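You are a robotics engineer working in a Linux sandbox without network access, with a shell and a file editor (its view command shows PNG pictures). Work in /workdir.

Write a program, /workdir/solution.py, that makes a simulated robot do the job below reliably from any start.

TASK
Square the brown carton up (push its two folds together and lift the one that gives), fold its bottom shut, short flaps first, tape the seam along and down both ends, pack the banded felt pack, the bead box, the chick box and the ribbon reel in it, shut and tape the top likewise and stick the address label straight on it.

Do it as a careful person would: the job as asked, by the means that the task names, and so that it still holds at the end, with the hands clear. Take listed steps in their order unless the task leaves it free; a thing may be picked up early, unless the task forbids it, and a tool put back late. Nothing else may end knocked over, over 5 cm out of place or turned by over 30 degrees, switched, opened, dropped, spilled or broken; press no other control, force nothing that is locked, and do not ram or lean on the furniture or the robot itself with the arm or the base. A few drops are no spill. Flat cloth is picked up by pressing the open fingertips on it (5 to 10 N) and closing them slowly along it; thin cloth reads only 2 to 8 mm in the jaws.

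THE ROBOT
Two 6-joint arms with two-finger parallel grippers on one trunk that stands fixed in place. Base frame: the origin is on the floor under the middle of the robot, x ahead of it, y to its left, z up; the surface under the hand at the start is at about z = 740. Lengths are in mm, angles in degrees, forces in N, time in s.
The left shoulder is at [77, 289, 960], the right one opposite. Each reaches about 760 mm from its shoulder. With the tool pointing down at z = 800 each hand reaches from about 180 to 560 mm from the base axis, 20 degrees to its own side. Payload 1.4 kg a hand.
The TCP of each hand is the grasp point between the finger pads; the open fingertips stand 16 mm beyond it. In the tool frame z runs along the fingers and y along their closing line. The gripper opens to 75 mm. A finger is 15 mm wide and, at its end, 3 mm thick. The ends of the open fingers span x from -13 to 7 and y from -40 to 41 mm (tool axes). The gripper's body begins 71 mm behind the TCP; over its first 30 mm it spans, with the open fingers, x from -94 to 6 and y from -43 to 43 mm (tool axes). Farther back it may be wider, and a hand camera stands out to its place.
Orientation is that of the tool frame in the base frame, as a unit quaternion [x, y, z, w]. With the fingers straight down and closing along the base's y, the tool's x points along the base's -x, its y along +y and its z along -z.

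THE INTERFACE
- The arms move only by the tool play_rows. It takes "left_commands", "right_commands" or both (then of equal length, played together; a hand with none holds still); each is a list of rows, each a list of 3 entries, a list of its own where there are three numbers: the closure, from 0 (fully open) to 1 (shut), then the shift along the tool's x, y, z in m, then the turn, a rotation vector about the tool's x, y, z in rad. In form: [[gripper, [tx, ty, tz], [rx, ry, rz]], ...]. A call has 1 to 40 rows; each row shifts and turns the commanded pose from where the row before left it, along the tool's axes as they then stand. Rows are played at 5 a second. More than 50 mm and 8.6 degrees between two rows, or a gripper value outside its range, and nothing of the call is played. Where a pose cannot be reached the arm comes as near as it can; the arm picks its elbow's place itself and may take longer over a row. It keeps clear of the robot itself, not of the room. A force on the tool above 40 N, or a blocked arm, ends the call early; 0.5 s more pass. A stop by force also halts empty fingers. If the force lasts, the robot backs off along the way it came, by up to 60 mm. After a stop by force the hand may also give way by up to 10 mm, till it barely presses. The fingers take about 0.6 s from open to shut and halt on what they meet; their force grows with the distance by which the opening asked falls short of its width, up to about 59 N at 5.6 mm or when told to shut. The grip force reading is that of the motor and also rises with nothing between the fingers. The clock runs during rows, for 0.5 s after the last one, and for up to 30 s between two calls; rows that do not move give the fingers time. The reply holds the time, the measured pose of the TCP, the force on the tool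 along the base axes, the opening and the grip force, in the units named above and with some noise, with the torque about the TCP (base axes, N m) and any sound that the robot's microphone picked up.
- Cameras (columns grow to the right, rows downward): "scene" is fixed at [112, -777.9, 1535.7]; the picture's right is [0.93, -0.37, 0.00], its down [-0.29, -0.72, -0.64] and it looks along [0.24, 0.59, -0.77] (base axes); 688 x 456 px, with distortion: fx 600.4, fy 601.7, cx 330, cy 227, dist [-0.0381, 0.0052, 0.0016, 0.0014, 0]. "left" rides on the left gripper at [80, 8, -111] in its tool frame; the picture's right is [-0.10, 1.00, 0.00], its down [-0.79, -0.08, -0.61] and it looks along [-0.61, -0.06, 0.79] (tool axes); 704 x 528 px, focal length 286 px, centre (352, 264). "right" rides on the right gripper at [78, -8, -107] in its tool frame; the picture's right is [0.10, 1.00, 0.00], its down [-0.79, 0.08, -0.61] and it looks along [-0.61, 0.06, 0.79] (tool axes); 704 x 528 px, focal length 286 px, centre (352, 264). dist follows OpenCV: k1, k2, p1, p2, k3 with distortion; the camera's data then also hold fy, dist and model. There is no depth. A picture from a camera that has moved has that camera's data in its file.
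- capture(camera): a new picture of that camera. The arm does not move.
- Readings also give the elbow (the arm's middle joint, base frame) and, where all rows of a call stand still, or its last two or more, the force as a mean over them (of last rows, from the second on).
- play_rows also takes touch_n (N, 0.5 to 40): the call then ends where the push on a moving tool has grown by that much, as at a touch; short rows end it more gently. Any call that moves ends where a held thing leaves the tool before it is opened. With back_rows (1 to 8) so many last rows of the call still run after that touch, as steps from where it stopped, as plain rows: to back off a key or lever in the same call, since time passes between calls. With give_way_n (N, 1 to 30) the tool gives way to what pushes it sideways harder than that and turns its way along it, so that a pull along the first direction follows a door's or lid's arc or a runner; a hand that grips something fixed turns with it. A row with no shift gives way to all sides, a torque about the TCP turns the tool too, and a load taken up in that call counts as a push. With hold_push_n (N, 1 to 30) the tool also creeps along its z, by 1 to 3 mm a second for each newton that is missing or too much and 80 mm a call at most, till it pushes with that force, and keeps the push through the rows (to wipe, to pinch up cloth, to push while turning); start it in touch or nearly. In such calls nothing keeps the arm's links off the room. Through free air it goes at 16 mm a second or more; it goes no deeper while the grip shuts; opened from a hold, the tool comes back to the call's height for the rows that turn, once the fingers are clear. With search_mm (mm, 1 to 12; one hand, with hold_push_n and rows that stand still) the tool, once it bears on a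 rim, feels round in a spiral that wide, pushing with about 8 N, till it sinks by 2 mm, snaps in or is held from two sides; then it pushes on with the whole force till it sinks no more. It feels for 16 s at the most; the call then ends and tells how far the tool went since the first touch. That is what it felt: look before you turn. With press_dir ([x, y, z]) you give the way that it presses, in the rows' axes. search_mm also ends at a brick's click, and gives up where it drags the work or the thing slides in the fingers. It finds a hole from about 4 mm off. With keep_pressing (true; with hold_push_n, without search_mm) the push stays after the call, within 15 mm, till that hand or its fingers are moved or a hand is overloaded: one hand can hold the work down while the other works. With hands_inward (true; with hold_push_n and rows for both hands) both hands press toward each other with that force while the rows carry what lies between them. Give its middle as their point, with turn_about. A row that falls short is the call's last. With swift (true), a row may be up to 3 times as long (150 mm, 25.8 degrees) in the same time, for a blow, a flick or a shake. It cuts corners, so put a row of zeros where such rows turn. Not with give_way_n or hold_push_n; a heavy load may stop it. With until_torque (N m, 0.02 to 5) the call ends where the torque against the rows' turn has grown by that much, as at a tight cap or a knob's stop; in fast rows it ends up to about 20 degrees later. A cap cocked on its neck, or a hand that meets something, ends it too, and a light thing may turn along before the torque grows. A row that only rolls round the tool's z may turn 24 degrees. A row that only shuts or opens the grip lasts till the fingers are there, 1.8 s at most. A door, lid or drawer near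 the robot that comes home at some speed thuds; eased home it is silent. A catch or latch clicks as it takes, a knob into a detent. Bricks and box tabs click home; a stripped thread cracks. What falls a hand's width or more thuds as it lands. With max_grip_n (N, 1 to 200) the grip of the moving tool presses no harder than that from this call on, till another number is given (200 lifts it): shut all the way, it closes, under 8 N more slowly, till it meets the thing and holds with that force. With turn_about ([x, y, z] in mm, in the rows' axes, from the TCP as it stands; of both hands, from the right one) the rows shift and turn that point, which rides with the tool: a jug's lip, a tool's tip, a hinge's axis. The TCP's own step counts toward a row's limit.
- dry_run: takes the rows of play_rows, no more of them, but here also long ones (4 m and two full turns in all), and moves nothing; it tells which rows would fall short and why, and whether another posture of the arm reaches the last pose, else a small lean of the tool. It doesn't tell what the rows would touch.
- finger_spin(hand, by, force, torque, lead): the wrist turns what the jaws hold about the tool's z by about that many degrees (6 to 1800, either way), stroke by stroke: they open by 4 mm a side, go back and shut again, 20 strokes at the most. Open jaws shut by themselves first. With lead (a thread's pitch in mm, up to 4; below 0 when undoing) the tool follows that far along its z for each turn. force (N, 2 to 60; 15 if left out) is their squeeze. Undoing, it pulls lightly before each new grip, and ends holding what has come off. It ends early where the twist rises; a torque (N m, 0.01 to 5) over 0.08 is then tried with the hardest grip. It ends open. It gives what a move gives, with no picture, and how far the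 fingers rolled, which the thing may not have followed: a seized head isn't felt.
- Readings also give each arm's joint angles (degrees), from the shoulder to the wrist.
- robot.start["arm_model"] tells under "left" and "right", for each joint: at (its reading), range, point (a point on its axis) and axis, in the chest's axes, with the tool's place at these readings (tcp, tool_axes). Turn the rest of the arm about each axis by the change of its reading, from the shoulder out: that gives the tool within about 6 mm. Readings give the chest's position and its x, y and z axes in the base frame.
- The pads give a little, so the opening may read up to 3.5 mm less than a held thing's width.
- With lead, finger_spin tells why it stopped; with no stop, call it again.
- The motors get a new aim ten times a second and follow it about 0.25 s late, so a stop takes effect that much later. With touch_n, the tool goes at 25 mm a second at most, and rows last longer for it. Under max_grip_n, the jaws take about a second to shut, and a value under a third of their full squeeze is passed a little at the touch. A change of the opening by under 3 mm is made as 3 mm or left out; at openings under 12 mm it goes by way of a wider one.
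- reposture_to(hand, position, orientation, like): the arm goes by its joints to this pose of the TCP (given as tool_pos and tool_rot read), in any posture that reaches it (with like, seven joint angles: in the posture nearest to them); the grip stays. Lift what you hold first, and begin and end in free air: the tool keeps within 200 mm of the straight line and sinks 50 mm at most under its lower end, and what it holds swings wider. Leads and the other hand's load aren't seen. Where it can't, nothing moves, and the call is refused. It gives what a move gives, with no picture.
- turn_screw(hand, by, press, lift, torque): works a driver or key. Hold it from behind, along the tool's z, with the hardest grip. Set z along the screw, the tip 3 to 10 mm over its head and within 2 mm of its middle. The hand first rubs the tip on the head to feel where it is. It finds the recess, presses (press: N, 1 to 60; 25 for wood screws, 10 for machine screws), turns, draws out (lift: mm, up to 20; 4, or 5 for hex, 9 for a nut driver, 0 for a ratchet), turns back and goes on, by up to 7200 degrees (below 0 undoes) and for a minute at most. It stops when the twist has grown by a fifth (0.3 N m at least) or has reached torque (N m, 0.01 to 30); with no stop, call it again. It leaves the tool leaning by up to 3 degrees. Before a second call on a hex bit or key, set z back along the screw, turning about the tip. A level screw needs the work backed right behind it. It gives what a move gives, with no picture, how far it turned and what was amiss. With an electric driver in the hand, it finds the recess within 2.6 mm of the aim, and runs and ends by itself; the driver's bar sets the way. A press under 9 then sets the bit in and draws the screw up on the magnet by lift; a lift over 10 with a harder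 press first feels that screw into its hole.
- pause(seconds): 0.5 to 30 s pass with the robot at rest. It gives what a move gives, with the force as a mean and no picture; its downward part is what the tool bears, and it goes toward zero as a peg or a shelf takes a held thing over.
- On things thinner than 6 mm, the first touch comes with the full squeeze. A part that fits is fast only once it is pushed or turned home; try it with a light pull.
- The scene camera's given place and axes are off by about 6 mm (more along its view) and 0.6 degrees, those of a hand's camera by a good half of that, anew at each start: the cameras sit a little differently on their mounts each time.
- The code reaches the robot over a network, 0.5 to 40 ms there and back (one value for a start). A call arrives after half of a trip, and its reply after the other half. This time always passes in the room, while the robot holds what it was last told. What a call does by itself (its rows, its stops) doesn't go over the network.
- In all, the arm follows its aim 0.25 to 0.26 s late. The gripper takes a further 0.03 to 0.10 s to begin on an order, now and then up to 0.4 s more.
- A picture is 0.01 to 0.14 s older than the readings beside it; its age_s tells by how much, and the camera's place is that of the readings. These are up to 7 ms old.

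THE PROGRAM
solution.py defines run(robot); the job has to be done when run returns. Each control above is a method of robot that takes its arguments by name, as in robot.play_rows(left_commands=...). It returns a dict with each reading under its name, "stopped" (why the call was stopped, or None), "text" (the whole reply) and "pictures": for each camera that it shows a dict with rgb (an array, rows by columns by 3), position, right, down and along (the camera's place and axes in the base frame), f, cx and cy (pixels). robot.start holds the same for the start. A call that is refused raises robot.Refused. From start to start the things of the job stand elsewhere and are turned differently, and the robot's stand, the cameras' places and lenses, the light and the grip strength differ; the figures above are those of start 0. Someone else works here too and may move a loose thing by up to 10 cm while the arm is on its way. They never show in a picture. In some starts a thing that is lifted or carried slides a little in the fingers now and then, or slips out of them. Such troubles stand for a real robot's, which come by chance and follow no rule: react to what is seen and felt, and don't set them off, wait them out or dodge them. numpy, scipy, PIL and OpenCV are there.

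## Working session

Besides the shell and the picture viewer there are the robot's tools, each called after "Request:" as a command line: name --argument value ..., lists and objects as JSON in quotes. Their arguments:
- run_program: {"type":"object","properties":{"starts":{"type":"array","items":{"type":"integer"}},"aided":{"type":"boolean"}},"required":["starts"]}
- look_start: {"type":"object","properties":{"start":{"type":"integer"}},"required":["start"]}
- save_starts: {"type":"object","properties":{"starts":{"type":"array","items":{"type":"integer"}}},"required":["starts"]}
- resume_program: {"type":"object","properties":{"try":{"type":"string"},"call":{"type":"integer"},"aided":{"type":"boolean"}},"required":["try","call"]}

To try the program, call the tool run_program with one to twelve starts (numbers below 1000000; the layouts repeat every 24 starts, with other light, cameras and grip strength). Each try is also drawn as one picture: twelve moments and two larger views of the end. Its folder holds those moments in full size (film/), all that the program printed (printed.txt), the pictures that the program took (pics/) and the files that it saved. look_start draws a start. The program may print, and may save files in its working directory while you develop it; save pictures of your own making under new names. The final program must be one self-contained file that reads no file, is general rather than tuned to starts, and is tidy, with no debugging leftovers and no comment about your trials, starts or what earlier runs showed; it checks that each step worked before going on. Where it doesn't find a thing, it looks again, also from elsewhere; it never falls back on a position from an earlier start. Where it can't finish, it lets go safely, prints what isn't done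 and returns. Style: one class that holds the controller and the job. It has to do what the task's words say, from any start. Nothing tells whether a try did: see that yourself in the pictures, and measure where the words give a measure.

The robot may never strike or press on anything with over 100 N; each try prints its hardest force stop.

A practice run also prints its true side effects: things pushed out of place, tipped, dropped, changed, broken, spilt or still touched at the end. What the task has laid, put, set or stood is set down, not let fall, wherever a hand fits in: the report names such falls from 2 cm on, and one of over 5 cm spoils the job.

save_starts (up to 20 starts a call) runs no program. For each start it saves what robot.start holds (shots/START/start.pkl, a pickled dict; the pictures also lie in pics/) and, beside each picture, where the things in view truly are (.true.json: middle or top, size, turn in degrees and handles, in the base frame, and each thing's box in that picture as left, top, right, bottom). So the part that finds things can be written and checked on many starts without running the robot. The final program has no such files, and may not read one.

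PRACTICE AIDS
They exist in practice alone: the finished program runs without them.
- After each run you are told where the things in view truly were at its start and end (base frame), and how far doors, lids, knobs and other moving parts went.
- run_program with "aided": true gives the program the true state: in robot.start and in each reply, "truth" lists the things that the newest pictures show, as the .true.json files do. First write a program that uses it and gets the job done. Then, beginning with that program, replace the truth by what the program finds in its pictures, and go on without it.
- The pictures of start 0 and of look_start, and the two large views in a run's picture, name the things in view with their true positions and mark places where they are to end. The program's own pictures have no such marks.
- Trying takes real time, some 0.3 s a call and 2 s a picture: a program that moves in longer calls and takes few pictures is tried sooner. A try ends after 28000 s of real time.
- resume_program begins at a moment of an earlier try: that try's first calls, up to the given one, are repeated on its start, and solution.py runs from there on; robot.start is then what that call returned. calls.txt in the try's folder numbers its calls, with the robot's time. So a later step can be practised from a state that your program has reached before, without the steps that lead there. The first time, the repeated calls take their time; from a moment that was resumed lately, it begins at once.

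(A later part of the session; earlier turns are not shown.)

```bash
cd /workdir; cat src/80_pack.py; cat src/35_look.py
```

```text
    # ------------------------------------------------------------------ the goods

    def plan_pick(self, hand, name, place, lean):
        """A way down to a thing, which the jaws take across its width; the hand leans by so much at the most."""
        centre, axes, half = bulk(name, place)[name]
        slanted = lean > 0
        tilt, roll, spin, aside = combinations(np.arange(-lean, lean + 1, 4), range(-20, 21, 10) if slanted else (0,), spins(half),
                                               (-1, 0, 1) if slanted and half[0] > half[1] else (0,))
        tool = axes @ turn(Z, spin) @ DOWN @ turn(Y, tilt) @ turn(X, roll)
        tip = TIP + times(np.where(half[0] > half[1], 9, 2), X)
        depth = np.minimum(13 + np.abs(roll) / 2 + np.abs(tilt) / 10, 2 * half[2] - 5 - np.abs(roll) / 2 - 10 * np.abs(sin(tilt)))
        place = centre + times(half[2] - depth, Z) + times(aside * (half[0] - 17), axes[:, 0])
        blocks = self.surroundings(name) + [(BEAM[0] + min(12 + 4 * self.attempt, 20) * X, *BEAM[1:])]
        knots = [dict(place=place + times(height, unit(Z - tool[:, :, 2])), axes=tool, blocks=blocks,
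                      dislike=np.abs(tilt) / 6 + np.abs(roll) / 3 + 6 * np.abs(aside)) for height in (80, 40, 0)]
        return self.plan(hand, knots, tip, min(2 * half[1] + 22, STROKE), PARKED, rigid=True, touching=True)

    def grip_on(self, hand, name, q):
        """The pose that a thing takes in the tool's frame when the jaws shut on it at these joint angles."""
        position, tool = self.pose(hand, q)
        return tool.T @ (self.blocks[name][0] - position) * vec(1, 0, 1), frame(tool[2] * vec(1, 0, 1), X + 0.01 * Z)

    def pick(self, hand, name, lean):
        """Take a thing and lift it."""
        way = self.approach(name, lambda: {hand: self.plan_pick(hand, name, self.places[name], lean)})[hand]
        self.settle(hand, way["q"][1], mm=15)
        self.settle(hand, way["q"][2])
        if self.attempt < 3 and not self.stays(name, hand, way["q"][2]):
            self.follow({hand: way}, [1, 0], mm=20)
            raise Trouble(f"the {name} isn't between the fingers")
        half, (point, held) = GOODS[name], self.grip_on(hand, name, self.angles(hand))
        squeeze, least = (9, 2 * half[1] - 18) if name == "felt pack" else (20, 2 * half[2] - 4)
        if not least < self.jaws(hand, 0, max_grip_n=squeeze) < 2 * half[1] + 4:
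            self.let_go(hand, way["opening"])
            self.follow({hand: way}, [1, 0], mm=20)
            raise Trouble(f"the fingers missed the {name}")
        balls, self.way_back = filled(half), way
        self.hold(hand, name, (point, held), np.column_stack([point + balls[:, :3] @ held.T, balls[:, 3]]))
        self.follow({hand: way}, [1, 0], mm=20)

    def plan_set(self, hand, name, grip, place):
        """A way on which a held thing comes down on the table."""
        (point, held), (centre, axes, half) = grip, bulk(name, place)[name]
        knots = [dict(place=centre + height * Z, axes=axes @ turn(Z, spins(half)) @ held.T, blocks=self.surroundings("table", name))
                 for height in (70, 20, 0)]
        return self.plan(hand, knots, point, 2 * half[1] + 14, PARKED, rigid=True)

    def pickers(self, name, place):
        """The ways of those hands that can take a thing at a place nearly as well as either, the best first."""
        ways = {hand: self.plan_pick(hand, name, place, MOST_LEAN) for hand in SIDE}
        hands = sorted(filter(ways.get, SIDE), key=lambda hand: ways[hand]["cost"])
        return {hand: ways[hand] for hand in hands if ways[hand]["cost"] < ways[hands[0]]["cost"] + 6 + 10 * self.attempt}

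    def draw_clear(self, name, takeable):
        """Press on a thing that the jaws can't get at, and draw it to a place nearby at which they can."""
        others = [footprint(block) for block in self.surroundings("table", "back", name)]
        tools, push = ATTITUDES[ATTITUDES[:, 2, 2] < -cos(55)], 12 if name == "gun" else 5

        def room(place):
            blocks = bulk(name, place).values()
            return min(min(block_gaps(spots(block), others).min(), self.ashore(block) or -99) for block in blocks)

        def planner():
            start = self.places[name]
            centre, _, half = next(iter(bulk(name, start).values()))
            shifts = [length * heading(deg) for length in (60, 100, 140, 180) for deg in (180, 150, 210, 120, 240, 90, 270, 30, 330)]
            for shift in shifts:
                if min(room(start + share * shift) for share in (0.3, 0.6, 1)) > min(room(start), 15) - 2 and takeable(start + 0.7 * shift):
                    knots = [press_knot(centre + share * shift + (half[2] + height) * Z, Z, force, self.within_reach(name), tools)
                             for share, height, force in ((0, 60, 0), (0, 4, 0), (0, 0, push), (0.5, 0, push), (1, 0, push), (0.9, 4, 0), (0.9, 60, 0))]
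                    return self.best_hand(lambda hand: self.plan(hand, knots, TIP, 0, PARKED, touching=True))
            raise NoWay(f"the {name} lies out of reach")

        self.follow(self.approach(name, planner), range(1, 7))
        self.locate(name)

    def move_thing(self, name, places):
        """Take a thing to the first of some places that a hand can bring it to."""
        grips = {hand: self.grip_on(hand, name, way["q"][2]) for hand, way in self.pickers(name, self.places[name]).items()}
        if not grips:
            return self.draw_clear(name, lambda place: self.pickers(name, place))
        for place in places:
            for hand, grip in grips.items():
                if self.plan_set(hand, name, grip, place):
                    self.pick(hand, name, MOST_LEAN)
                    return self.set_down(hand, chain([place], places))
        raise NoWay(f"there is no room for the {name}")

    def set_down(self, hand, places):
        """Set a held thing down at the first of some places that the hand can reach, else where it was taken."""
        name, grip = self.held[hand]
        ways = ((self.plan_set(hand, name, grip, place), place) for place in places)
        way, place = next((pair for pair in ways if pair[0]), (self.way_back, self.places[name]))
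        self.park(OTHER[hand])
        self.arrive({hand: {**way, "opening": 0}})
        self.follow({hand: way}, [1], mm=15)
        self.settle(hand, way["q"][2])
        self.let_go(hand, way["opening"])
        self.note(name, place)
        self.follow({hand: way}, [1, 0], mm=20)

    def plan_stow(self, box, name, grip):
        """A way on which the right hand lowers a thing into the carton.

        The short flaps will sweep both ends of the carton, so the things lie in two stacks across its middle. The
        hand nearly fills the carton; it leans so as to reach the sides.
        """
        (centre, axes), (point, held), half = box, grip, GOODS[name]
        side, out, under = STOWAGE[name]
        floor = TABLE + FLOOR + (2 * GOODS[under][2] if under else 0)
        last = axes @ turn(X, side * 18) @ frame(-Z, -X)
        place = vec(*centre[:2], floor + 3 + np.abs(last[2] @ held) @ half) + axes @ vec(6, side * out, 0) - last @ (point * Z)
        blocks = self.surroundings("carton") + open_carton(box, dict.fromkeys(FLAPS, 0))
        knots = []
        for height in (205, 170, 135, 105, 80, 60, 40, 22, 0):
            pitch, ahead, back, rise = combinations(np.arange(0, height / 5 + 1, 5), np.arange(0, height / 6 + 1, 8),
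                                                    np.linspace(0, min(5 + height / 3, out), 4), (0,) if height else (0, 3, 6, 9, 12))
            knots.append(dict(place=place + times(height + rise, Z) + times(ahead, axes[:, 0]) - times(side * back, axes[:, 1]),
                              axes=axes @ turn(X, side * 18) @ turn(Y, -pitch) @ frame(-Z, -X), blocks=blocks,
                              dislike=rise / 3 + 3 * back * (height == 0)))
        way = self.plan("right", knots, 0 * Z, 2 * half[1] + 7, PARKED)
        return way and {**way, "opening": 0}

    def stow(self):
        name, grip = self.held["right"]
        ways = self.approach("carton", lambda: {"right": self.plan_stow(self.box, name, grip)})
        self.follow(ways, [1, 2], mm=16)
        trim = self.track(ways, range(3, 9), gain=0.5, most=4, mm=12)
        self.let_go("right", 2 * GOODS[name][1] + 7)
        self.forget(name)
        self.follow(ways, range(7, -1, -1), trim=trim, mm=16)

    def handovers(self, name):
        """Places beside the carton from which the right hand can take a thing upright, the easy ones first."""
        for most in (5, np.inf):
            for y, x, azimuth in zip(*combinations((-40, -70, -10, 20), (400, 370, 430), (-20, -45, 5, 30, -70))):
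                way = self.ashore(bulk(name, (x, y, azimuth))[name]) > 10 and self.plan_pick("right", name, (x, y, azimuth), 0)
                if way and way["cost"] < most:
                    yield vec(x, y, azimuth)

    def shows_inside(self, name, view):
        """Whether a thing's colour shows inside the open carton."""
        pixels = np.argwhere(view.mask(name))[:, ::-1]
        origin, axes = view.camera(self.error[view.hand])
        rays = view.rays(pixels) @ axes.T
        rim = origin + times((self.box[0][2] + HALF_HEIGHT - origin[2]) / rays[:, 2], rays)
        return (np.abs((rim - self.box[0]) @ self.box[1]) < OUTSIDE + 5 * Z).all(1).sum() > 120

    def look_inside(self, name):
        self.park("left")
        return self.shows_inside(name, *self.overview(self.box[0] + 20 * Z, ["right"], 0))

    def pack(self, name):
        if self.attempt and self.look_inside(name):
            return self.forget(name)
        self.bring(PACKING[:2], PACKING[2])
        for _ in range(3):
            if not self.plan_pick("right", name, self.places[name], 0):
                self.move_thing(name, chain(self.handovers(name), self.free_places(name, [], WORK)))
        self.pick("right", name, 0)
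        self.stow()
        if not (self.shows_inside(name, self.view("right")) or self.look_inside(name)):
            self.note(name, self.places[name])
            raise Trouble(f"the {name} doesn't show in the carton")

    # ------------------------------------------------------------------ seeing

    def view(self, hand):
        """A new picture; the table in the camera's first one sets what counts as white."""
        picture = self.call("capture", camera=hand)["pictures"][hand]
        if hand not in self.white:
            view = View(hand, self.angles(hand), picture, 1)
            colours = view.sample(view.rgb, view.pixels(MAP[60:130, 60:250], self.error[hand])).reshape(-1, 3)
            colours = colours[np.ptp(colours, axis=1) < 0.22 * colours.max(1)]
            self.white[hand] = np.median(colours[colours.sum(1) > 0.7 * np.percentile(colours.sum(1), 80)], 0)
        return View(hand, self.angles(hand), picture, self.white[hand], self.own[hand])

    def from_above(self, views, masks, height):
        """A map of the share of the views in whose masks each spot at a height above the table lies."""
        votes, seen, points = 0, 0.02, MAP + height * Z
        for view, mask in zip(views, masks):
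            pixels = view.pixels(points, self.error[view.hand])
            sight = view.camera(self.error[view.hand])[0] - points
            weight = unit(sight)[..., 2] ** 4 * np.nan_to_num(view.sample(mask | (1 - view.hidden()), pixels))
            votes, seen = votes + weight * np.nan_to_num(view.sample(mask, pixels)), seen + weight
        return np.float32(votes / seen)

    def search(self, views, name):
        """Places and turns at which a thing's colour shows from above, the best first."""
        model, scores = rigid_model(name, (0, 0, 0)), []
        top = max(centre[2] + np.abs(axes[2]) @ half for centre, axes, half in model["shape"](model["guess"]))
        share = self.from_above(views, [view.patches(model["colour"]) for view in views], top - TABLE - 3)
        if self.corner is not None:
            share[(MAP[..., 0] < max(self.corner[0], BEAM[0][0] + BEAM[2][0])) | (MAP[..., 1] > self.corner[1])] = 0
        grid = np.stack(np.meshgrid(*[np.arange(-80, 81) * MAP_STEP] * 2, 0, indexing="ij"), -1)[:, :, 0]
        for deg in TURNS[name]:
            gaps = block_gaps(grid, [footprint(block) for block in model["shape"]((0, 0, deg))])
            inside, ring = gaps < 2, (gaps > 8) & (gaps < 30)
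            scores.append(cv2.filter2D(share, -1, inside / inside.sum() - 0.7 * ring / ring.sum(), borderType=cv2.BORDER_CONSTANT))
        scores = np.array(scores)
        for _ in range(3):
            way, *cell = np.unravel_index(scores.argmax(), scores.shape)
            yield vec(*MAP[tuple(cell)][:2], TURNS[name][way])
            scores[:, np.linalg.norm(MAP - MAP[tuple(cell)], axis=-1) < 70] = -1

    def fit(self, views, models, slack, gates=GATES, hints=()):
        """Fit things to the outlines in some views, and with them the errors of the arms that took the views.

        A model holds a colour, a function that gives blocks, a guess of its arguments and how far they may be off.
        Gates tell, in falling order, by how many pixels an outline may miss. A hint gives residuals of an arm's errors.
        Tells for each thing its arguments and how many points of outline agree with it.
        """
        hands = {view.hand for view in views}
        state = {**{name: model["guess"] for name, model in models.items()}, **{hand: self.error[hand] for hand in hands}}
        guess, spread = {**state, **self.calibration}, {**{name: model["spread"] for name, model in models.items()}, **dict.fromkeys(hands, slack)}
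        edges = {name: [view.outline(model["colour"]) for view in views] for name, model in models.items()}
        owner = {name: np.repeat(np.arange(len(views)), [edge.shape[1] for edge in edges[name]]) for name in models}
        edges = {name: np.concatenate(edges[name], 1) for name in models}

        def misses(state, chosen, side=0):
            origins, axes = (np.array(part) for part in zip(*[view.camera(state[view.hand]) for view in views]))
            return [views[0].focal * ray_gaps(origins[owner[name][some]], apply(axes[owner[name][some]], edges[name][side, some]),
                                              models[name]["shape"](state[name])) for name, some in chosen.items()]

        def residuals(state):
            return np.concatenate([weights * np.concatenate(misses(state, chosen))] + [hint(state) for hint in hints]
                                  + [(state[key] - guess[key]) / spread[key] for key in state])

        every = {name: np.arange(len(owner[name])) for name in models}
        for gate in gates:
            chosen, weights = {}, []
            for name, miss, outer in zip(models, misses(state, every), misses(state, every, 1)):
                some = np.flatnonzero((np.abs(miss) < 2.5 * gate) & (outer - miss > 0.5))
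                chosen[name] = some = some[::1 + len(some) // 500]
                trust = 1 / (1 + (miss[some] / gate) ** 2) ** 2
                total = np.bincount(owner[name][some], trust, len(views))[owner[name][some]]
                weights.append(np.sqrt(trust * np.minimum(8 / total, 0.5)) / max(0.7, gate / 6))
            weights, free = np.concatenate(weights), [(key, step) for key in state for step in np.diag(spread[key]) if step.max() > 0.02]
            now = residuals(state)
            slopes = np.array([residuals({**state, key: state[key] + step / 100}) - now for key, step in free]).T * 100
            for (key, step), amount in zip(free, np.linalg.lstsq(slopes, -now, rcond=None)[0]):
                state[key] = state[key] + amount * step
        self.error = {**self.error, **{hand: state[hand] for hand in hands}}
        return {name: (state[name], np.sum((np.abs(miss) < 1.5) & (outer - miss > 0.5)))
                for name, miss, outer in zip(models, misses(state, every), misses(state, every, 1))}

    def match(self, views, colour, blocks):
        """How well blocks agree with the views, up to 1: their colour fills them and ends at their outline."""
        pixels = np.stack(np.meshgrid(np.arange(3, 704, 5), np.arange(3, 528, 5)), -1).reshape(-1, 2)
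        counts = np.zeros((2, 2))
        for view in views:
            origin, axes = view.camera(self.error[view.hand])
            gaps = view.focal * ray_gaps(origin[None], view.rays(pixels) @ axes.T, blocks)
            filled, plain, hidden = (image[pixels[:, 1], pixels[:, 0]] for image in (view.patches(colour), view.mask(colour), view.hidden()))
            shown = (hidden == 0) | (plain == 1)
            for row, (zone, right) in enumerate((((-12 < gaps) & (gaps < -2), filled), ((2 < gaps) & (gaps < 12), 1 - plain))):
                counts[row] += right[zone & shown].sum(), (zone & shown).sum()
        return (counts[:, 0] / (counts[:, 1] + 3)).sum() - 1

    def best_fit(self, views, model, shifts, slack=0 * SLACK):
        """Fit a thing from several guesses; tells how well the best fit matches, and its arguments."""
        fits = []
        for shift in shifts:
            guess = model["guess"] + np.pad(shift, (0, len(model["guess"]) - 3))
            self.error = {**self.error, **{view.hand: self.calibration[view.hand] for view in views}}
            arguments, count = self.fit(views, {"thing": {**model, "guess": guess}}, slack + 0.001)["thing"]
            fits.append((count, arguments, self.error))
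        _, arguments, self.error = max(fits, key=lambda fit: fit[0])
        return self.match(views, model["colour"], model["shape"](arguments)), arguments

    def find(self, views, name):
        """Search the whole table for a thing; tells how well it matches, and its place."""
        turns = (0, 45, 90, 135) if name.endswith("box") else (0, -30, 30) if name == "feeder" else (0,)
        fits = []
        for place in self.search(views, name):
            fits.append(self.best_fit(views, rigid_model(name, place), [deg * Z for deg in turns]))
            if fits[-1][0] > FAIR_MATCH:
                break
        score, place = max(fits, key=lambda fit: fit[0])
        if name == "feeder":  # it is nearly square, and its label comes out toward the robot
            return self.best_fit(views, rigid_model(name, vec(*place[:2], (place[2] + 135) % 90 - 135)), [0 * Z])
        return score, place

    def right_way_round(self, views, place):
        """The flat carton's outline is the same after half a turn, but the slots between its flaps lie off its middle."""
        other = vec(*place[:2] + 2 * HALF_WIDTH * heading(place[2])[:2], place[2] + 180)
        across, along = combinations((-100, -85, -70, 70, 85, 100), range(34, 47, 2))
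        slots = np.column_stack([along, across, 10 + 0 * along]).reshape(6, -1, 3)

        def darkness(place):
            origin, axes = on_table(place)
            values = np.vstack([view.sample(view.value, view.pixels(origin + slots @ axes.T, self.error[view.hand])) for view in views])
            return np.nanmedian(values.min(1) / values.max(1))

        return min((place, other), key=darkness)

    def note(self, name, place):
        self.places[name] = place
        self.blocks.update(bulk(name, place))

    def expect(self, box, upper, lower, skew=0.0):
        """Note the opened carton's pose, the angles of its flaps and its skew."""
        self.box, self.bends = box, np.r_[skew, upper, lower]
        self.forget("carton")
        self.blocks.update({f"carton {number}": block for number, block in enumerate(placed(panels(skew, upper, lower), *box))})

    def model(self, name):
        return carton_model(self.box, self.bends) if name == "carton" else rigid_model(name, self.places[name])

    def adopt(self, name, arguments):
        if name == "carton":
            centre, axes = self.box
            self.expect((vec(*arguments[:2], centre[2]), turn(Z, arguments[2]) @ axes), arguments[4:8], arguments[8:], arguments[3])
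        else:
            self.note(name, arguments)
        if "carton" in name:
            self.last_seen = self.box, self.bends

    def recall(self, box, bends):
        """Take the carton to be as it was at some time, flat or opened, and tell by which name it goes then."""
        if box:
            self.expect(box, bends[1:5], bends[5:], bends[0])
            return "carton"
        self.box = self.bends = None
        self.forget("carton")
        self.note("flat carton", self.places["flat carton"])
        return "flat carton"

    def corners(self, name):
        """Points that move with a thing."""
        model = self.model(name)
        return np.array([centre for centre, _, _ in model["shape"](model["guess"])[:4]])

    def overview(self, target, hands=SIDE, slant=1.0):
        """Views of a spot from afar, one from each hand that is free and can get there."""
        sight, tasks = ATTITUDES @ SIGHT, {}
        for hand in hands:
            if not self.held[hand]:
                wish = unit(slant * (0.5 * X - 0.8 * SIDE[hand] * Y) - 1.4 * Z)
                place = target - 340 * sight
                dislike = 40 * (1 - sight @ wish) + ((self.solve(hand, place, ATTITUDES, CAMERA) - PARKED) ** 2).sum(1) / 2500
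                task = dict(knots=[dict(place=place, axes=ATTITUDES, dislike=dislike, blocks=self.surroundings())],
                            point=CAMERA, opening=STROKE)
                way = self.plan(hand, **task)
                tasks.update({hand: task} if way and way["cost"] < 16 else {})
        if not tasks:
            raise NoWay("the hands find no way to look")
        ways = self.plan_both("look", tasks) if len(tasks) == 2 else {
            hand: self.plan_one(hand, "look", **task) for hand, task in tasks.items()}
        self.arrive(ways)
        return [self.view(hand) for hand in ways]

    def glance(self, name, hands):
        """Look at a thing from where the hands are; tells whether it shows near its place."""
        views, model = [self.view(hand) for hand in hands], self.model(name)
        score, arguments = self.best_fit(views, {**model, "spread": np.minimum(model["spread"], 3)}, [0 * Z], SLACK)
        if score < GOOD_MATCH:
            score, arguments = self.best_fit(views, model, [0 * Z], SLACK)
        if name == "carton":
            self.error = dict(self.calibration)
            return score > FAIR_MATCH and np.linalg.norm((arguments - model["guess"])[:3] * vec(1, 1, 1.5)) < 7
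        if score > FAIR_MATCH:
            self.note(name, arguments)
        return score > FAIR_MATCH

    def stays(self, name, hand, q):
        """Whether a thing shows between the open jaws as it should at these joint angles, now that they are about to shut."""
        model, error, (planned, tool) = self.model(name), self.error, self.pose(hand, q)
        score, place = self.best_fit([self.view(hand)], {**model, "spread": vec(8, 8, 3)}, [0 * Z], SLACK)
        (origin, axes), (old_origin, old_axes) = on_table(place), on_table(model["guess"])
        miss = tool.T @ (self.pose(hand)[0] - origin - axes @ old_axes.T @ (planned - old_origin))
        self.error = error
        return score > FAIR_MATCH - 0.1 and np.linalg.norm(miss[:2] / vec(14, 9)) < 1

    def find_opened(self, views, model):
        """Search for the opened carton round its place, and where the most of its colour shows."""
        share = cv2.blur(self.from_above(views, [view.patches("carton") for view in views], HALF_HEIGHT), (41, 41))
        shift = (MAP[np.unravel_index(share.argmax(), share.shape)] - self.box[0]) * (1 - Z)
        return self.best_fit(views, model, SHIFTS + [shift + deg * Z for deg in (0, -30, 30)])

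    def spot(self, views, name):
        """Look for a thing in some views, near its place first; tells how well it matches, and its model's arguments."""
        model = self.model(name)
        score, arguments = self.best_fit(views, model, [0 * Z])
        if score < GOOD_MATCH + 0.1 * (name == "carton"):
            other = self.find_opened(views, model) if name == "carton" else self.find(views, name)
            score, arguments = other if other[0] > score + 0.03 else (score, arguments)
        return score, self.right_way_round(views, arguments) if name == "flat carton" and score > GOOD_MATCH else arguments

    def locate(self, name):
        """Look for a thing from afar, at last from all round, and tell the views that show it.

        The carton may be as it is expected to be, or still as it was last seen.
        """
        target, states = self.corners(name).mean(0), [(self.box, self.bends)]
        if "carton" in name and self.last_seen[1] is not self.bends:
            states.append(self.last_seen)
        for look, leeway in ((partial(self.overview, target), 0), (partial(self.overview, target, slant=0.3), 0), (self.tour, 0.1)):
            with suppress(Trouble):
                views, found = look(), []
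                for state in states:
                    if not found or found[0][0] < SURE_MATCH:
                        found.append((*self.spot(views, self.recall(*state) if "carton" in name else name), state))
                score, arguments, state = max(found, key=lambda fit: fit[0])
                good = score > (FAIR_MATCH if name in GOODS else GOOD_MATCH - (leeway if "carton" in name else 0.1))
                if "carton" in name:
                    name = self.recall(*(state if good else states[0]))
                if good:
                    self.adopt(name, arguments)
                    return views
        raise Trouble(f"the {name} can't be found as it should be")

    def on_top(self, views):
        """Maps, one for each view, of how strong the colour of the carton's top is, in steps of 2 mm from its middle."""
        centre, axes = self.box
        grid = np.stack(np.meshgrid(np.arange(-104, 105, 2), np.arange(-74, 75, 2), HALF_HEIGHT + CARD / 2, indexing="ij"), -1)[:, :, 0]
        return np.array([view.sample(view.saturation, view.pixels(centre + grid @ axes.T, self.error[view.hand])) for view in views])

    def tour(self, scatter=0.0):
        """Views of the whole table from both hands."""
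        views = []
        for hand in ("right", "left"):
            self.park(OTHER[hand])
            for q in SURVEY[hand] + scatter * self.random.normal(size=np.shape(SURVEY[hand])):
                if margin(q) > 1 and self.clearance(hand, q, self.surroundings()) > 5:
                    with suppress(Trouble):
                        self.travel({hand: q}, {hand: self.opening[hand] if self.held[hand] else STROKE})
                        views.append(self.view(hand))
        return views

    def survey(self, views):
        """Find all things, and with them the errors of both arms."""
        hints = [fingertip_hint([view for view in views if view.hand == hand]) for hand in SIDE]
        self.own = {hand: silhouette([view for view in views if view.hand == hand]) for hand in SIDE}
        for view in views:
            view.own = self.own[view.hand]
        name = "flat carton"
        place = self.fit(views, {name: rigid_model(name, next(self.search(views, name)))}, UNKNOWN, GATES, hints)[name][0]
        self.calibration, self.corner = self.error, None
        places = {name: self.right_way_round(views, place), **{name: self.find(views, name)[1] for name in ("gun", *GOODS)}}
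        bare = self.from_above(views, [np.uint8((view.saturation < 0.12) & (view.value > 0.55)) for view in views], 0) > 0.6
        covered = block_gaps(MAP, [footprint(block) for name, place in places.items() for block in bulk(name, place).values()]) < 0
        self.corner = table_corner(cv2.morphologyEx(np.uint8(bare | covered), cv2.MORPH_CLOSE, np.ones((15, 15))))
        models = {name: rigid_model(name, place) for name, place in {**places, "feeder": self.find(views, "feeder")[1]}.items()}
        self.calibration = dict.fromkeys(SIDE, np.zeros(15))
        for name, (place, _) in self.fit(views, models, UNKNOWN, GATES[2:], hints).items():
            self.note(name, place)
        self.calibration = self.error
        return {name: self.match(views, model["colour"], model["shape"](self.places[name])) for name, model in models.items()}
```

```bash
cd /workdir; cat solution.py; cat drv_all.py; cat dev.py | head -150; cat /tmp/m1.py
```

```text
import sys; sys.path.insert(0,'/workdir')
from x3 import *
@guarded
def run(robot):
    g=Dev(robot,None,at=(132,276,34)); g.attempt=1
    lane=g.new_lane(); c,B=lane['box']; a0=g.aim['right'].copy()
    def A_(y=0,z=14,t=-52,yaw=0,p=0,x=0): return g.gun_aim(c+B@vec(122+x,y,z),B@turn(Z,yaw)@rolling(t),B@vec(-p,0,0))
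    def r(**k):
        g.play({'right':[a0+A_(**k)-A_()]},mm=6); p,R=g.pose('right',None,g.gun_in_hand[0]); G=B.T@R@g.gun_in_hand[1]
        g.say(k,'at',f1(B.T@(p-c)),'tau %.0f yaw %.1f'%(arctan(G[0,0],-G[2,0]),arctan(G[0,2],abs(G[1,2]))),f1(B.T@g.push('right',g.gun_in_hand[0])),g.reading['heard'])
    for p in (.5,1,1.5,2): r(p=p,z=14-2*p)
    for z in (5,0,-5,-10,-15,-20): r(p=2,z=z)
import sys; sys.path.insert(0,'/workdir')
from x3 import *
@guarded
def run(robot):
    g=Dev(robot,None,at=1) if robot else Blind(1); go(g,0,21); inspect(g); go(g,21)
"dev layer: truth, logging, resume"
import sys,os,glob,pickle,builtins,time,traceback
exec(compile(''.join(open(f).read() for f in sorted(glob.glob('/workdir/src/*.py'))),'/workdir/core.py','exec'))
open('/workdir/core.py','w').write(''.join(open(f).read() for f in sorted(glob.glob('/workdir/src/*.py'))))
A=vec
INRUN='/runs/' in os.getcwd(); _log=open('log.txt','w') if INRUN else sys.stdout
def print(*a,**k): builtins.print(*a,**k,file=_log,flush=True)
def f0(v): return '['+' '.join('%.0f'%x for x in np.ravel(v))+']'
def f1(v): return '['+' '.join('%.1f'%x for x in np.ravel(v))+']'
def f2(v): return '['+' '.join('%.2f'%x for x in np.ravel(v))+']'
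CAL0={'left':(A(-0.52,0.84,-0.10,0.68,0.69,1.11),A(-2.13,-2.05,5.12),A(-0.30,-0.34,6.84,0.12,-0.18,-0.04)),'right':(A(0.65,0.14,0.44,-0.97,2.31,0.85),A(3.71,2.62,-2.31),A(11.12,1.28,-12.51,-0.02,-0.42,-0.07))}
CAL1={'left':(A(-1.39,0.88,0,-1.26,-0.17,-0.90),A(-13.17,-8.39,0.87),A(-3.61,-3.27,-2.15,-0.24,0.17,0.02)),'right':(A(-0.08,-0.75,0.52,-5.53,0.48,0.76),A(-21.67,1.47,-0.17),A(-4.33,0.26,6.04,-0.08,-0.05,0.06))}
def load_state(run,call,start='*'):
    return pickle.load(open(glob.glob('/workdir/runs/%03d_start%s/state/%d.pk'%(run,start,call))[0],'rb'))
class Any:
    def __init__(s,v): s.v=v
    def __repr__(s): return "any"
    __array_ufunc__=None
    __lt__=__gt__=__le__=__ge__=lambda a,b:True
    __sub__=__add__=lambda a,b:a
class Mock:
    "kinematic stand-in for the robot"
    class Refused(Exception): pass
    def __init__(s,start): s.start=start; s.r=dict(start); s.P=None
    def play_rows(s,**kw):
        r={k:v for k,v in s.r.items() if 'reach' not in k}; r['stopped']=None; r['heard']=None
        for h in SIDE:
            for i,(g,t,w) in enumerate(kw.get(h+'_commands',[])):
                assert np.linalg.norm(t)<=.05 and np.linalg.norm(w)<=.1501,(t,w)
                p,R=s.P[h]; p=p+R@A(*t)*1000; R=R@Rotation.from_rotvec(w).as_matrix(); q=inverse(h,p,R)
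                if (q<LOWEST-A(0,0,17,0,0,0)).any() or (q>HIGHEST).any(): r[h+' hand out of reach']=(i,f0(p),f0(q)); break
                s.P[h]=(p,R); r[h+'_joint angles']=list(np.insert(q,2,0)); r[h+'_grip_width']=75*(1-g); r[h+'_tool_pos']=p; r[h+'_tool_rot']=Rotation.from_matrix(R).as_quat()
        r['t']+=.5+.2*max(len(kw.get(h+'_commands',[])) for h in SIDE); s.r=r; return r
    def pause(s,seconds): return s.r
    def reposture_to(s,hand,position,orientation,like):
        s.P[hand]=(A(*position),Rotation.from_quat(orientation).as_matrix()); return s.play_rows(**{hand+'_commands':[[1-s.r[hand+'_grip_width']/75,[0,0,0],[0,0,0]]]})
    def capture(s,camera): return dict(s.r,pictures={camera:pickle.load(open('/workdir/shots/1/start.pkl','rb'))['pictures'][camera]})
class Dev(Packer):
    def __init__(s,robot,cal=None,at=None):
        "at=(run,call): resume"
        if robot is None:
            if isinstance(at,tuple): st=load_state(*at); robot=Mock(st['reading'])
            else:
                import json; r=pickle.load(open('/workdir/shots/%d/start.pkl'%(at if at is not None else 1),'rb')); r['truth']=[t for j in glob.glob('/workdir/shots/%d/pics/*.true.json'%(at if at is not None else 1)) for t in json.load(open(j))['things']]; robot=Mock(r)
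        super().__init__(robot); s.T={}; s.calls=0; s.mem={}; s.verbose=True
        if isinstance(at,tuple):
            try: s.__dict__.update(load_state(*at))
            except IndexError:
                print('no state'); s.calls=at[1]
                for h in SIDE: s.opening[h]=s.reading[h+'_grip_width']
            s.reading=robot.start
            if s.gun_home is None and 'gun' in s.places: s.gun_home=s.places['gun']
            if s.__dict__.get('inland') is not None: s.corner=table_corner(s.inland>0)
            if 'holding' in s.__dict__: s.last_seen=s.box,s.bends; del s.holding
        for h,c in (cal or {}).items(): s.error[h]=s.calibration[h]=np.concatenate(c) if len(c)==3 else c
        if isinstance(robot,Mock): robot.P={h:forward(h,s.aim[h])[:2] for h in SIDE}
        s.heed(); s.dirty=False
    def heed(s):
        t=s.reading.get('truth') or []; s.T.update({x['name']:x for x in t}); s.fresh={x['name'] for x in t}
    def save(s):
        if INRUN and s.dirty:
            os.makedirs('state',exist_ok=True); d={k:v for k,v in s.__dict__.items() if k not in('robot','verbose','watch') and not callable(v)}; d['reading']={k:v for k,v in s.reading.items() if k!='pictures'}
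            if 'after' in d: d['aim']={**d['aim'],**d.pop('after')}
            pickle.dump(d,open('state/%d.pk'%s.calls,'wb')); s.dirty=False
    def call(s,name,**kw):
        r=super().call(name,**kw); s.calls+=1; s.heed(); s.dirty=True
        extra={k:v for k,v in r.items() if not k.startswith(('left_','right_','chest','left joints','right joints','stopped')) and k not in('t','stops so far','taken','text','truth','pictures','arm_model') and v}
        if extra.get('heard')=='rip': extra.pop('heard')
        if r.get('stopped') or extra: print('  !!',s.calls,(r.get('stopped') or '')[:200],extra)
        if name!='play_rows': s.save()
        return r
    def play(s,*a,**k):
        ok=super().play(*a,**k); s.save(); return ok
    def jaws(s,*a,**k):
        w=super().jaws(*a,**k); s.save(); return Any(w) if isinstance(s.robot,Mock) else w
    watch=False
    def follow(s,W,knots,*a,**k):
        knots=list(knots)
        for ks in([[n] for n in knots] if s.watch==2 else [knots]):
            super().follow(W,ks,*a,**k)
            if s.watch: print('k%d'%ks[-1],*[f0(s.pose(h,None,TIP)[0]-s.pose(h,W[h]['q'][ks[-1]],TIP)[0])+f0(s.push(h,TIP)) for h in SIDE if h in W],end=' '); s.show()
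    def say(s,*a): print('%3d %5.1f'%(s.calls,s.reading['t']),*a)
    def snap(s,cam,name=None):
        pic=s.call('capture',camera=cam)['pictures'][cam]; s.save()
        if name and INRUN: cv2.imwrite(name+'.png',pic['rgb'][...,::-1]); pickle.dump(dict(pic=pic,q={h:s.angles(h) for h in SIDE},truth=s.reading.get('truth')),open(name+'.pkl','wb'))
        return pic
    def flaps(s):
        return ' '.join('%s:%.0f'%(''.join(w[0] for w in n.split()[2:]),t['now']) for n,t in sorted(s.T.items()) if n in s.fresh and 'now' in t and abs(t['now'])>0.6 and 'back wall' not in n and 'left wall' not in n)
    def true_box(s):
        T=s.T; th=[T[k]['now'] for k in('brown carton left wall','brown carton right wall') if k in s.fresh]; th=th[0] if th else 90
        ct,st=cos(th),sin(th); M=[];W=[]
        wall={'front':A(-75*ct,75*st+1.75,0),'back':A(75*ct,-75*st-1.75,0),'left':A(-110-1.75*st,-1.75*ct,0),'right':A(110+1.75*st,1.75*ct,0)}
        for k,p in wall.items():
            nm='brown carton' if k=='front' else 'brown carton %s wall'%k
            if nm in s.fresh: M.append(p); W.append(T[nm]['centre'])
            for end,sg in(('top',1),('bottom',-1)):
                nm='brown carton %s %s flap'%(k,end)
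                if nm in s.fresh: M.append(p+Z*sg*(48 if k in('front','back') else 44.9)); W.append(T[nm]['pivot'])
        if len(M)<3: return np.zeros(3),np.eye(3)
        M,W=np.array(M),np.array(W,float); R=Rotation.align_vectors(W-W.mean(0),M-M.mean(0))[0].as_matrix()
        return W.mean(0)-R@M.mean(0),R
    def true_skew(s):
        c,B=s.true_box(); U=upright(c,B)[1]; th=[s.T[k]['now'] for k in('brown carton left wall','brown carton right wall') if k in s.fresh]; th=th[0] if th else 90
        d=U.T@B@A(-cos(th),sin(th),0); return arctan(d[0]*np.sign(d[1]),abs(d[1]))
    def show(s,name=None,cam='scene'):
        if name is not None: s.snap(cam,name)
        c,B=s.true_box(); s.say('BOX',f0(c),'az%.0f'%(arctan(B[1,0],B[0,0])%180),'' if abs(B[2,2])>.9995 else 'x'+f2(B[:,0])+'z'+f2(B[:,2]),s.flaps()); return c,B
    def true_flat(s):
        t=s.T['brown carton']; return A(*t['centre'][:2],740),turn(Z,t['yaw'])
    def true_gun(s):
        t=s.T['red tape gun']; G=turn(Z,t['yaw']); return A(*t['centre'])+G@A(141.5,-49.5,0),G
    def roll(s,lane,along,height,tilt,*a,**k):
        if isinstance(s.robot,Mock): lane['force']=0*Z; lane['shift']=0*Z
        miss=0*Z
        try: miss=super().roll(lane,along,height,tilt,*a,**k)
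        except Trouble as e:
            if not(isinstance(s.robot,Mock) and 'ran off' in str(e)): raise
        if s.watch:
            c,B=upright(*s.true_box()); B=B*A(-1,-1,1); p,R=s.pose('right',None,s.gun_in_hand[0]); G=R@s.gun_in_hand[1]; Gb=B.T@G
            slip=f0(G.T@(A(*s.T['red tape gun']['centre'])-p)-A(-141.5,49.5,0)) if 'red tape gun' in s.fresh else '?'
            s.say('%4d %3d %3d'%(along,height,tilt),'at',f0(B.T@(p-c)),'tau%.0f'%arctan(Gb[0,0],-Gb[2,0]),'F',f1(lane['force']),'sh',f0(lane['shift']),'slip',slip,'box',f0(B.T@(c-lane['box'][0])),'%.0f'%(arctan(B[1,0],B[0,0])),s.flaps(),'gap%.0f'%s.arms_gap('left',s.angles('left'),s.angles('right')))
        if isinstance(s.robot,Mock): lane['heard'].append('snap' if along>120 and tilt>-41 else 'rip'); miss=0*Z; lane['silent']=0
        return miss
    def view(s,hand):
        v=super().view(hand); s.save()
        if INRUN: pickle.dump(dict(pic=s.reading['pictures'][hand],hand=hand,q=s.angles(hand),truth=s.reading.get('truth')),open('v%03d.pkl'%s.calls,'wb')) if s.keep else 0
        return v
    keep=True
    def survey(s,V):
        s.verbose=False; r=super().survey(V); s.verbose=True
        s.say('survey',' '.join('%s %.2f %s;'%(n.split()[0],r[n],f0(p)) for n,p in s.places.items()))
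        k=int(os.getcwd().split('start')[1])%24
        if min(r.values())>.5 and not truth_places(k): pickle.dump((s.calibration,dict(s.places),s.inland),open('/workdir/st/lay%d.pk'%k,'wb'))
        return r
    def shows_inside(s,name,view):
        if isinstance(s.robot,Mock): return True
        r=super().shows_inside(name,view); s.say('inside',name,r); s.goods(); return r
    def on_top(s,views):
        if isinstance(s.robot,Mock): m=np.full((2,105,75),.38); m[:,:,26:49]=.6; m[:,24:80,5:43]=.05; return m
        return super().on_top(views)
    def see_label(s):
        r=super().see_label(); s.say('label seen',r if r is None else f1(r)); t=s.T.get('address label')
        if t and not isinstance(s.robot,Mock): c,B=upright(*s.true_box()); s.say('label true',f0(B.T@(A(*t['centre'])-c)),'yaw %.0f'%(t['yaw']-arctan(B[1,0],B[0,0])),t['foot_top_z'],'address label' in s.fresh)
        return r
    def best_fit(s,views,model,shifts,*a):
        r=super().best_fit(views,model,shifts,*a)
        if s.verbose: s.say('   fit',model['colour'],len(views),'x%d'%len(shifts),'%.2f'%r[0],f0(r[1]),'d',f0((r[1]-model['guess'])[:3]))
        return r
    def check_gun(s):
        if isinstance(s.robot,Mock): return
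import sys; sys.path.insert(0,'/workdir')
from x3 import *
import dev
for k in map(int,sys.argv[1:]):
    g=Blind(k); L=[]; g.say=lambda *a:L.append(a); acts=[]
    def wrap(n,info):
        f=getattr(g,n)
        def w(*a): 
            r=f(*a); acts.append(info(*a)); return r
        setattr(g,n,w)
    wrap('move_thing',lambda n,p:n.split()[0]+f0(g.places[n])); wrap('note',lambda n,p:'flat'+f0(p) if n=='flat carton' else '')
    t=time.time()
    try: go(g); r='OK'
    except Exception as e: r='FAIL after step %s: %s %s'%(L[-1][1] if L else None,e,[f.name for f in traceback.extract_tb(e.__traceback__)][2:7])
    print(k,r,'W',g.work,' '.join(a for a in acts if a),'t %.0f cpu %.0f'%(g.reading['t'],time.time()-t))
```

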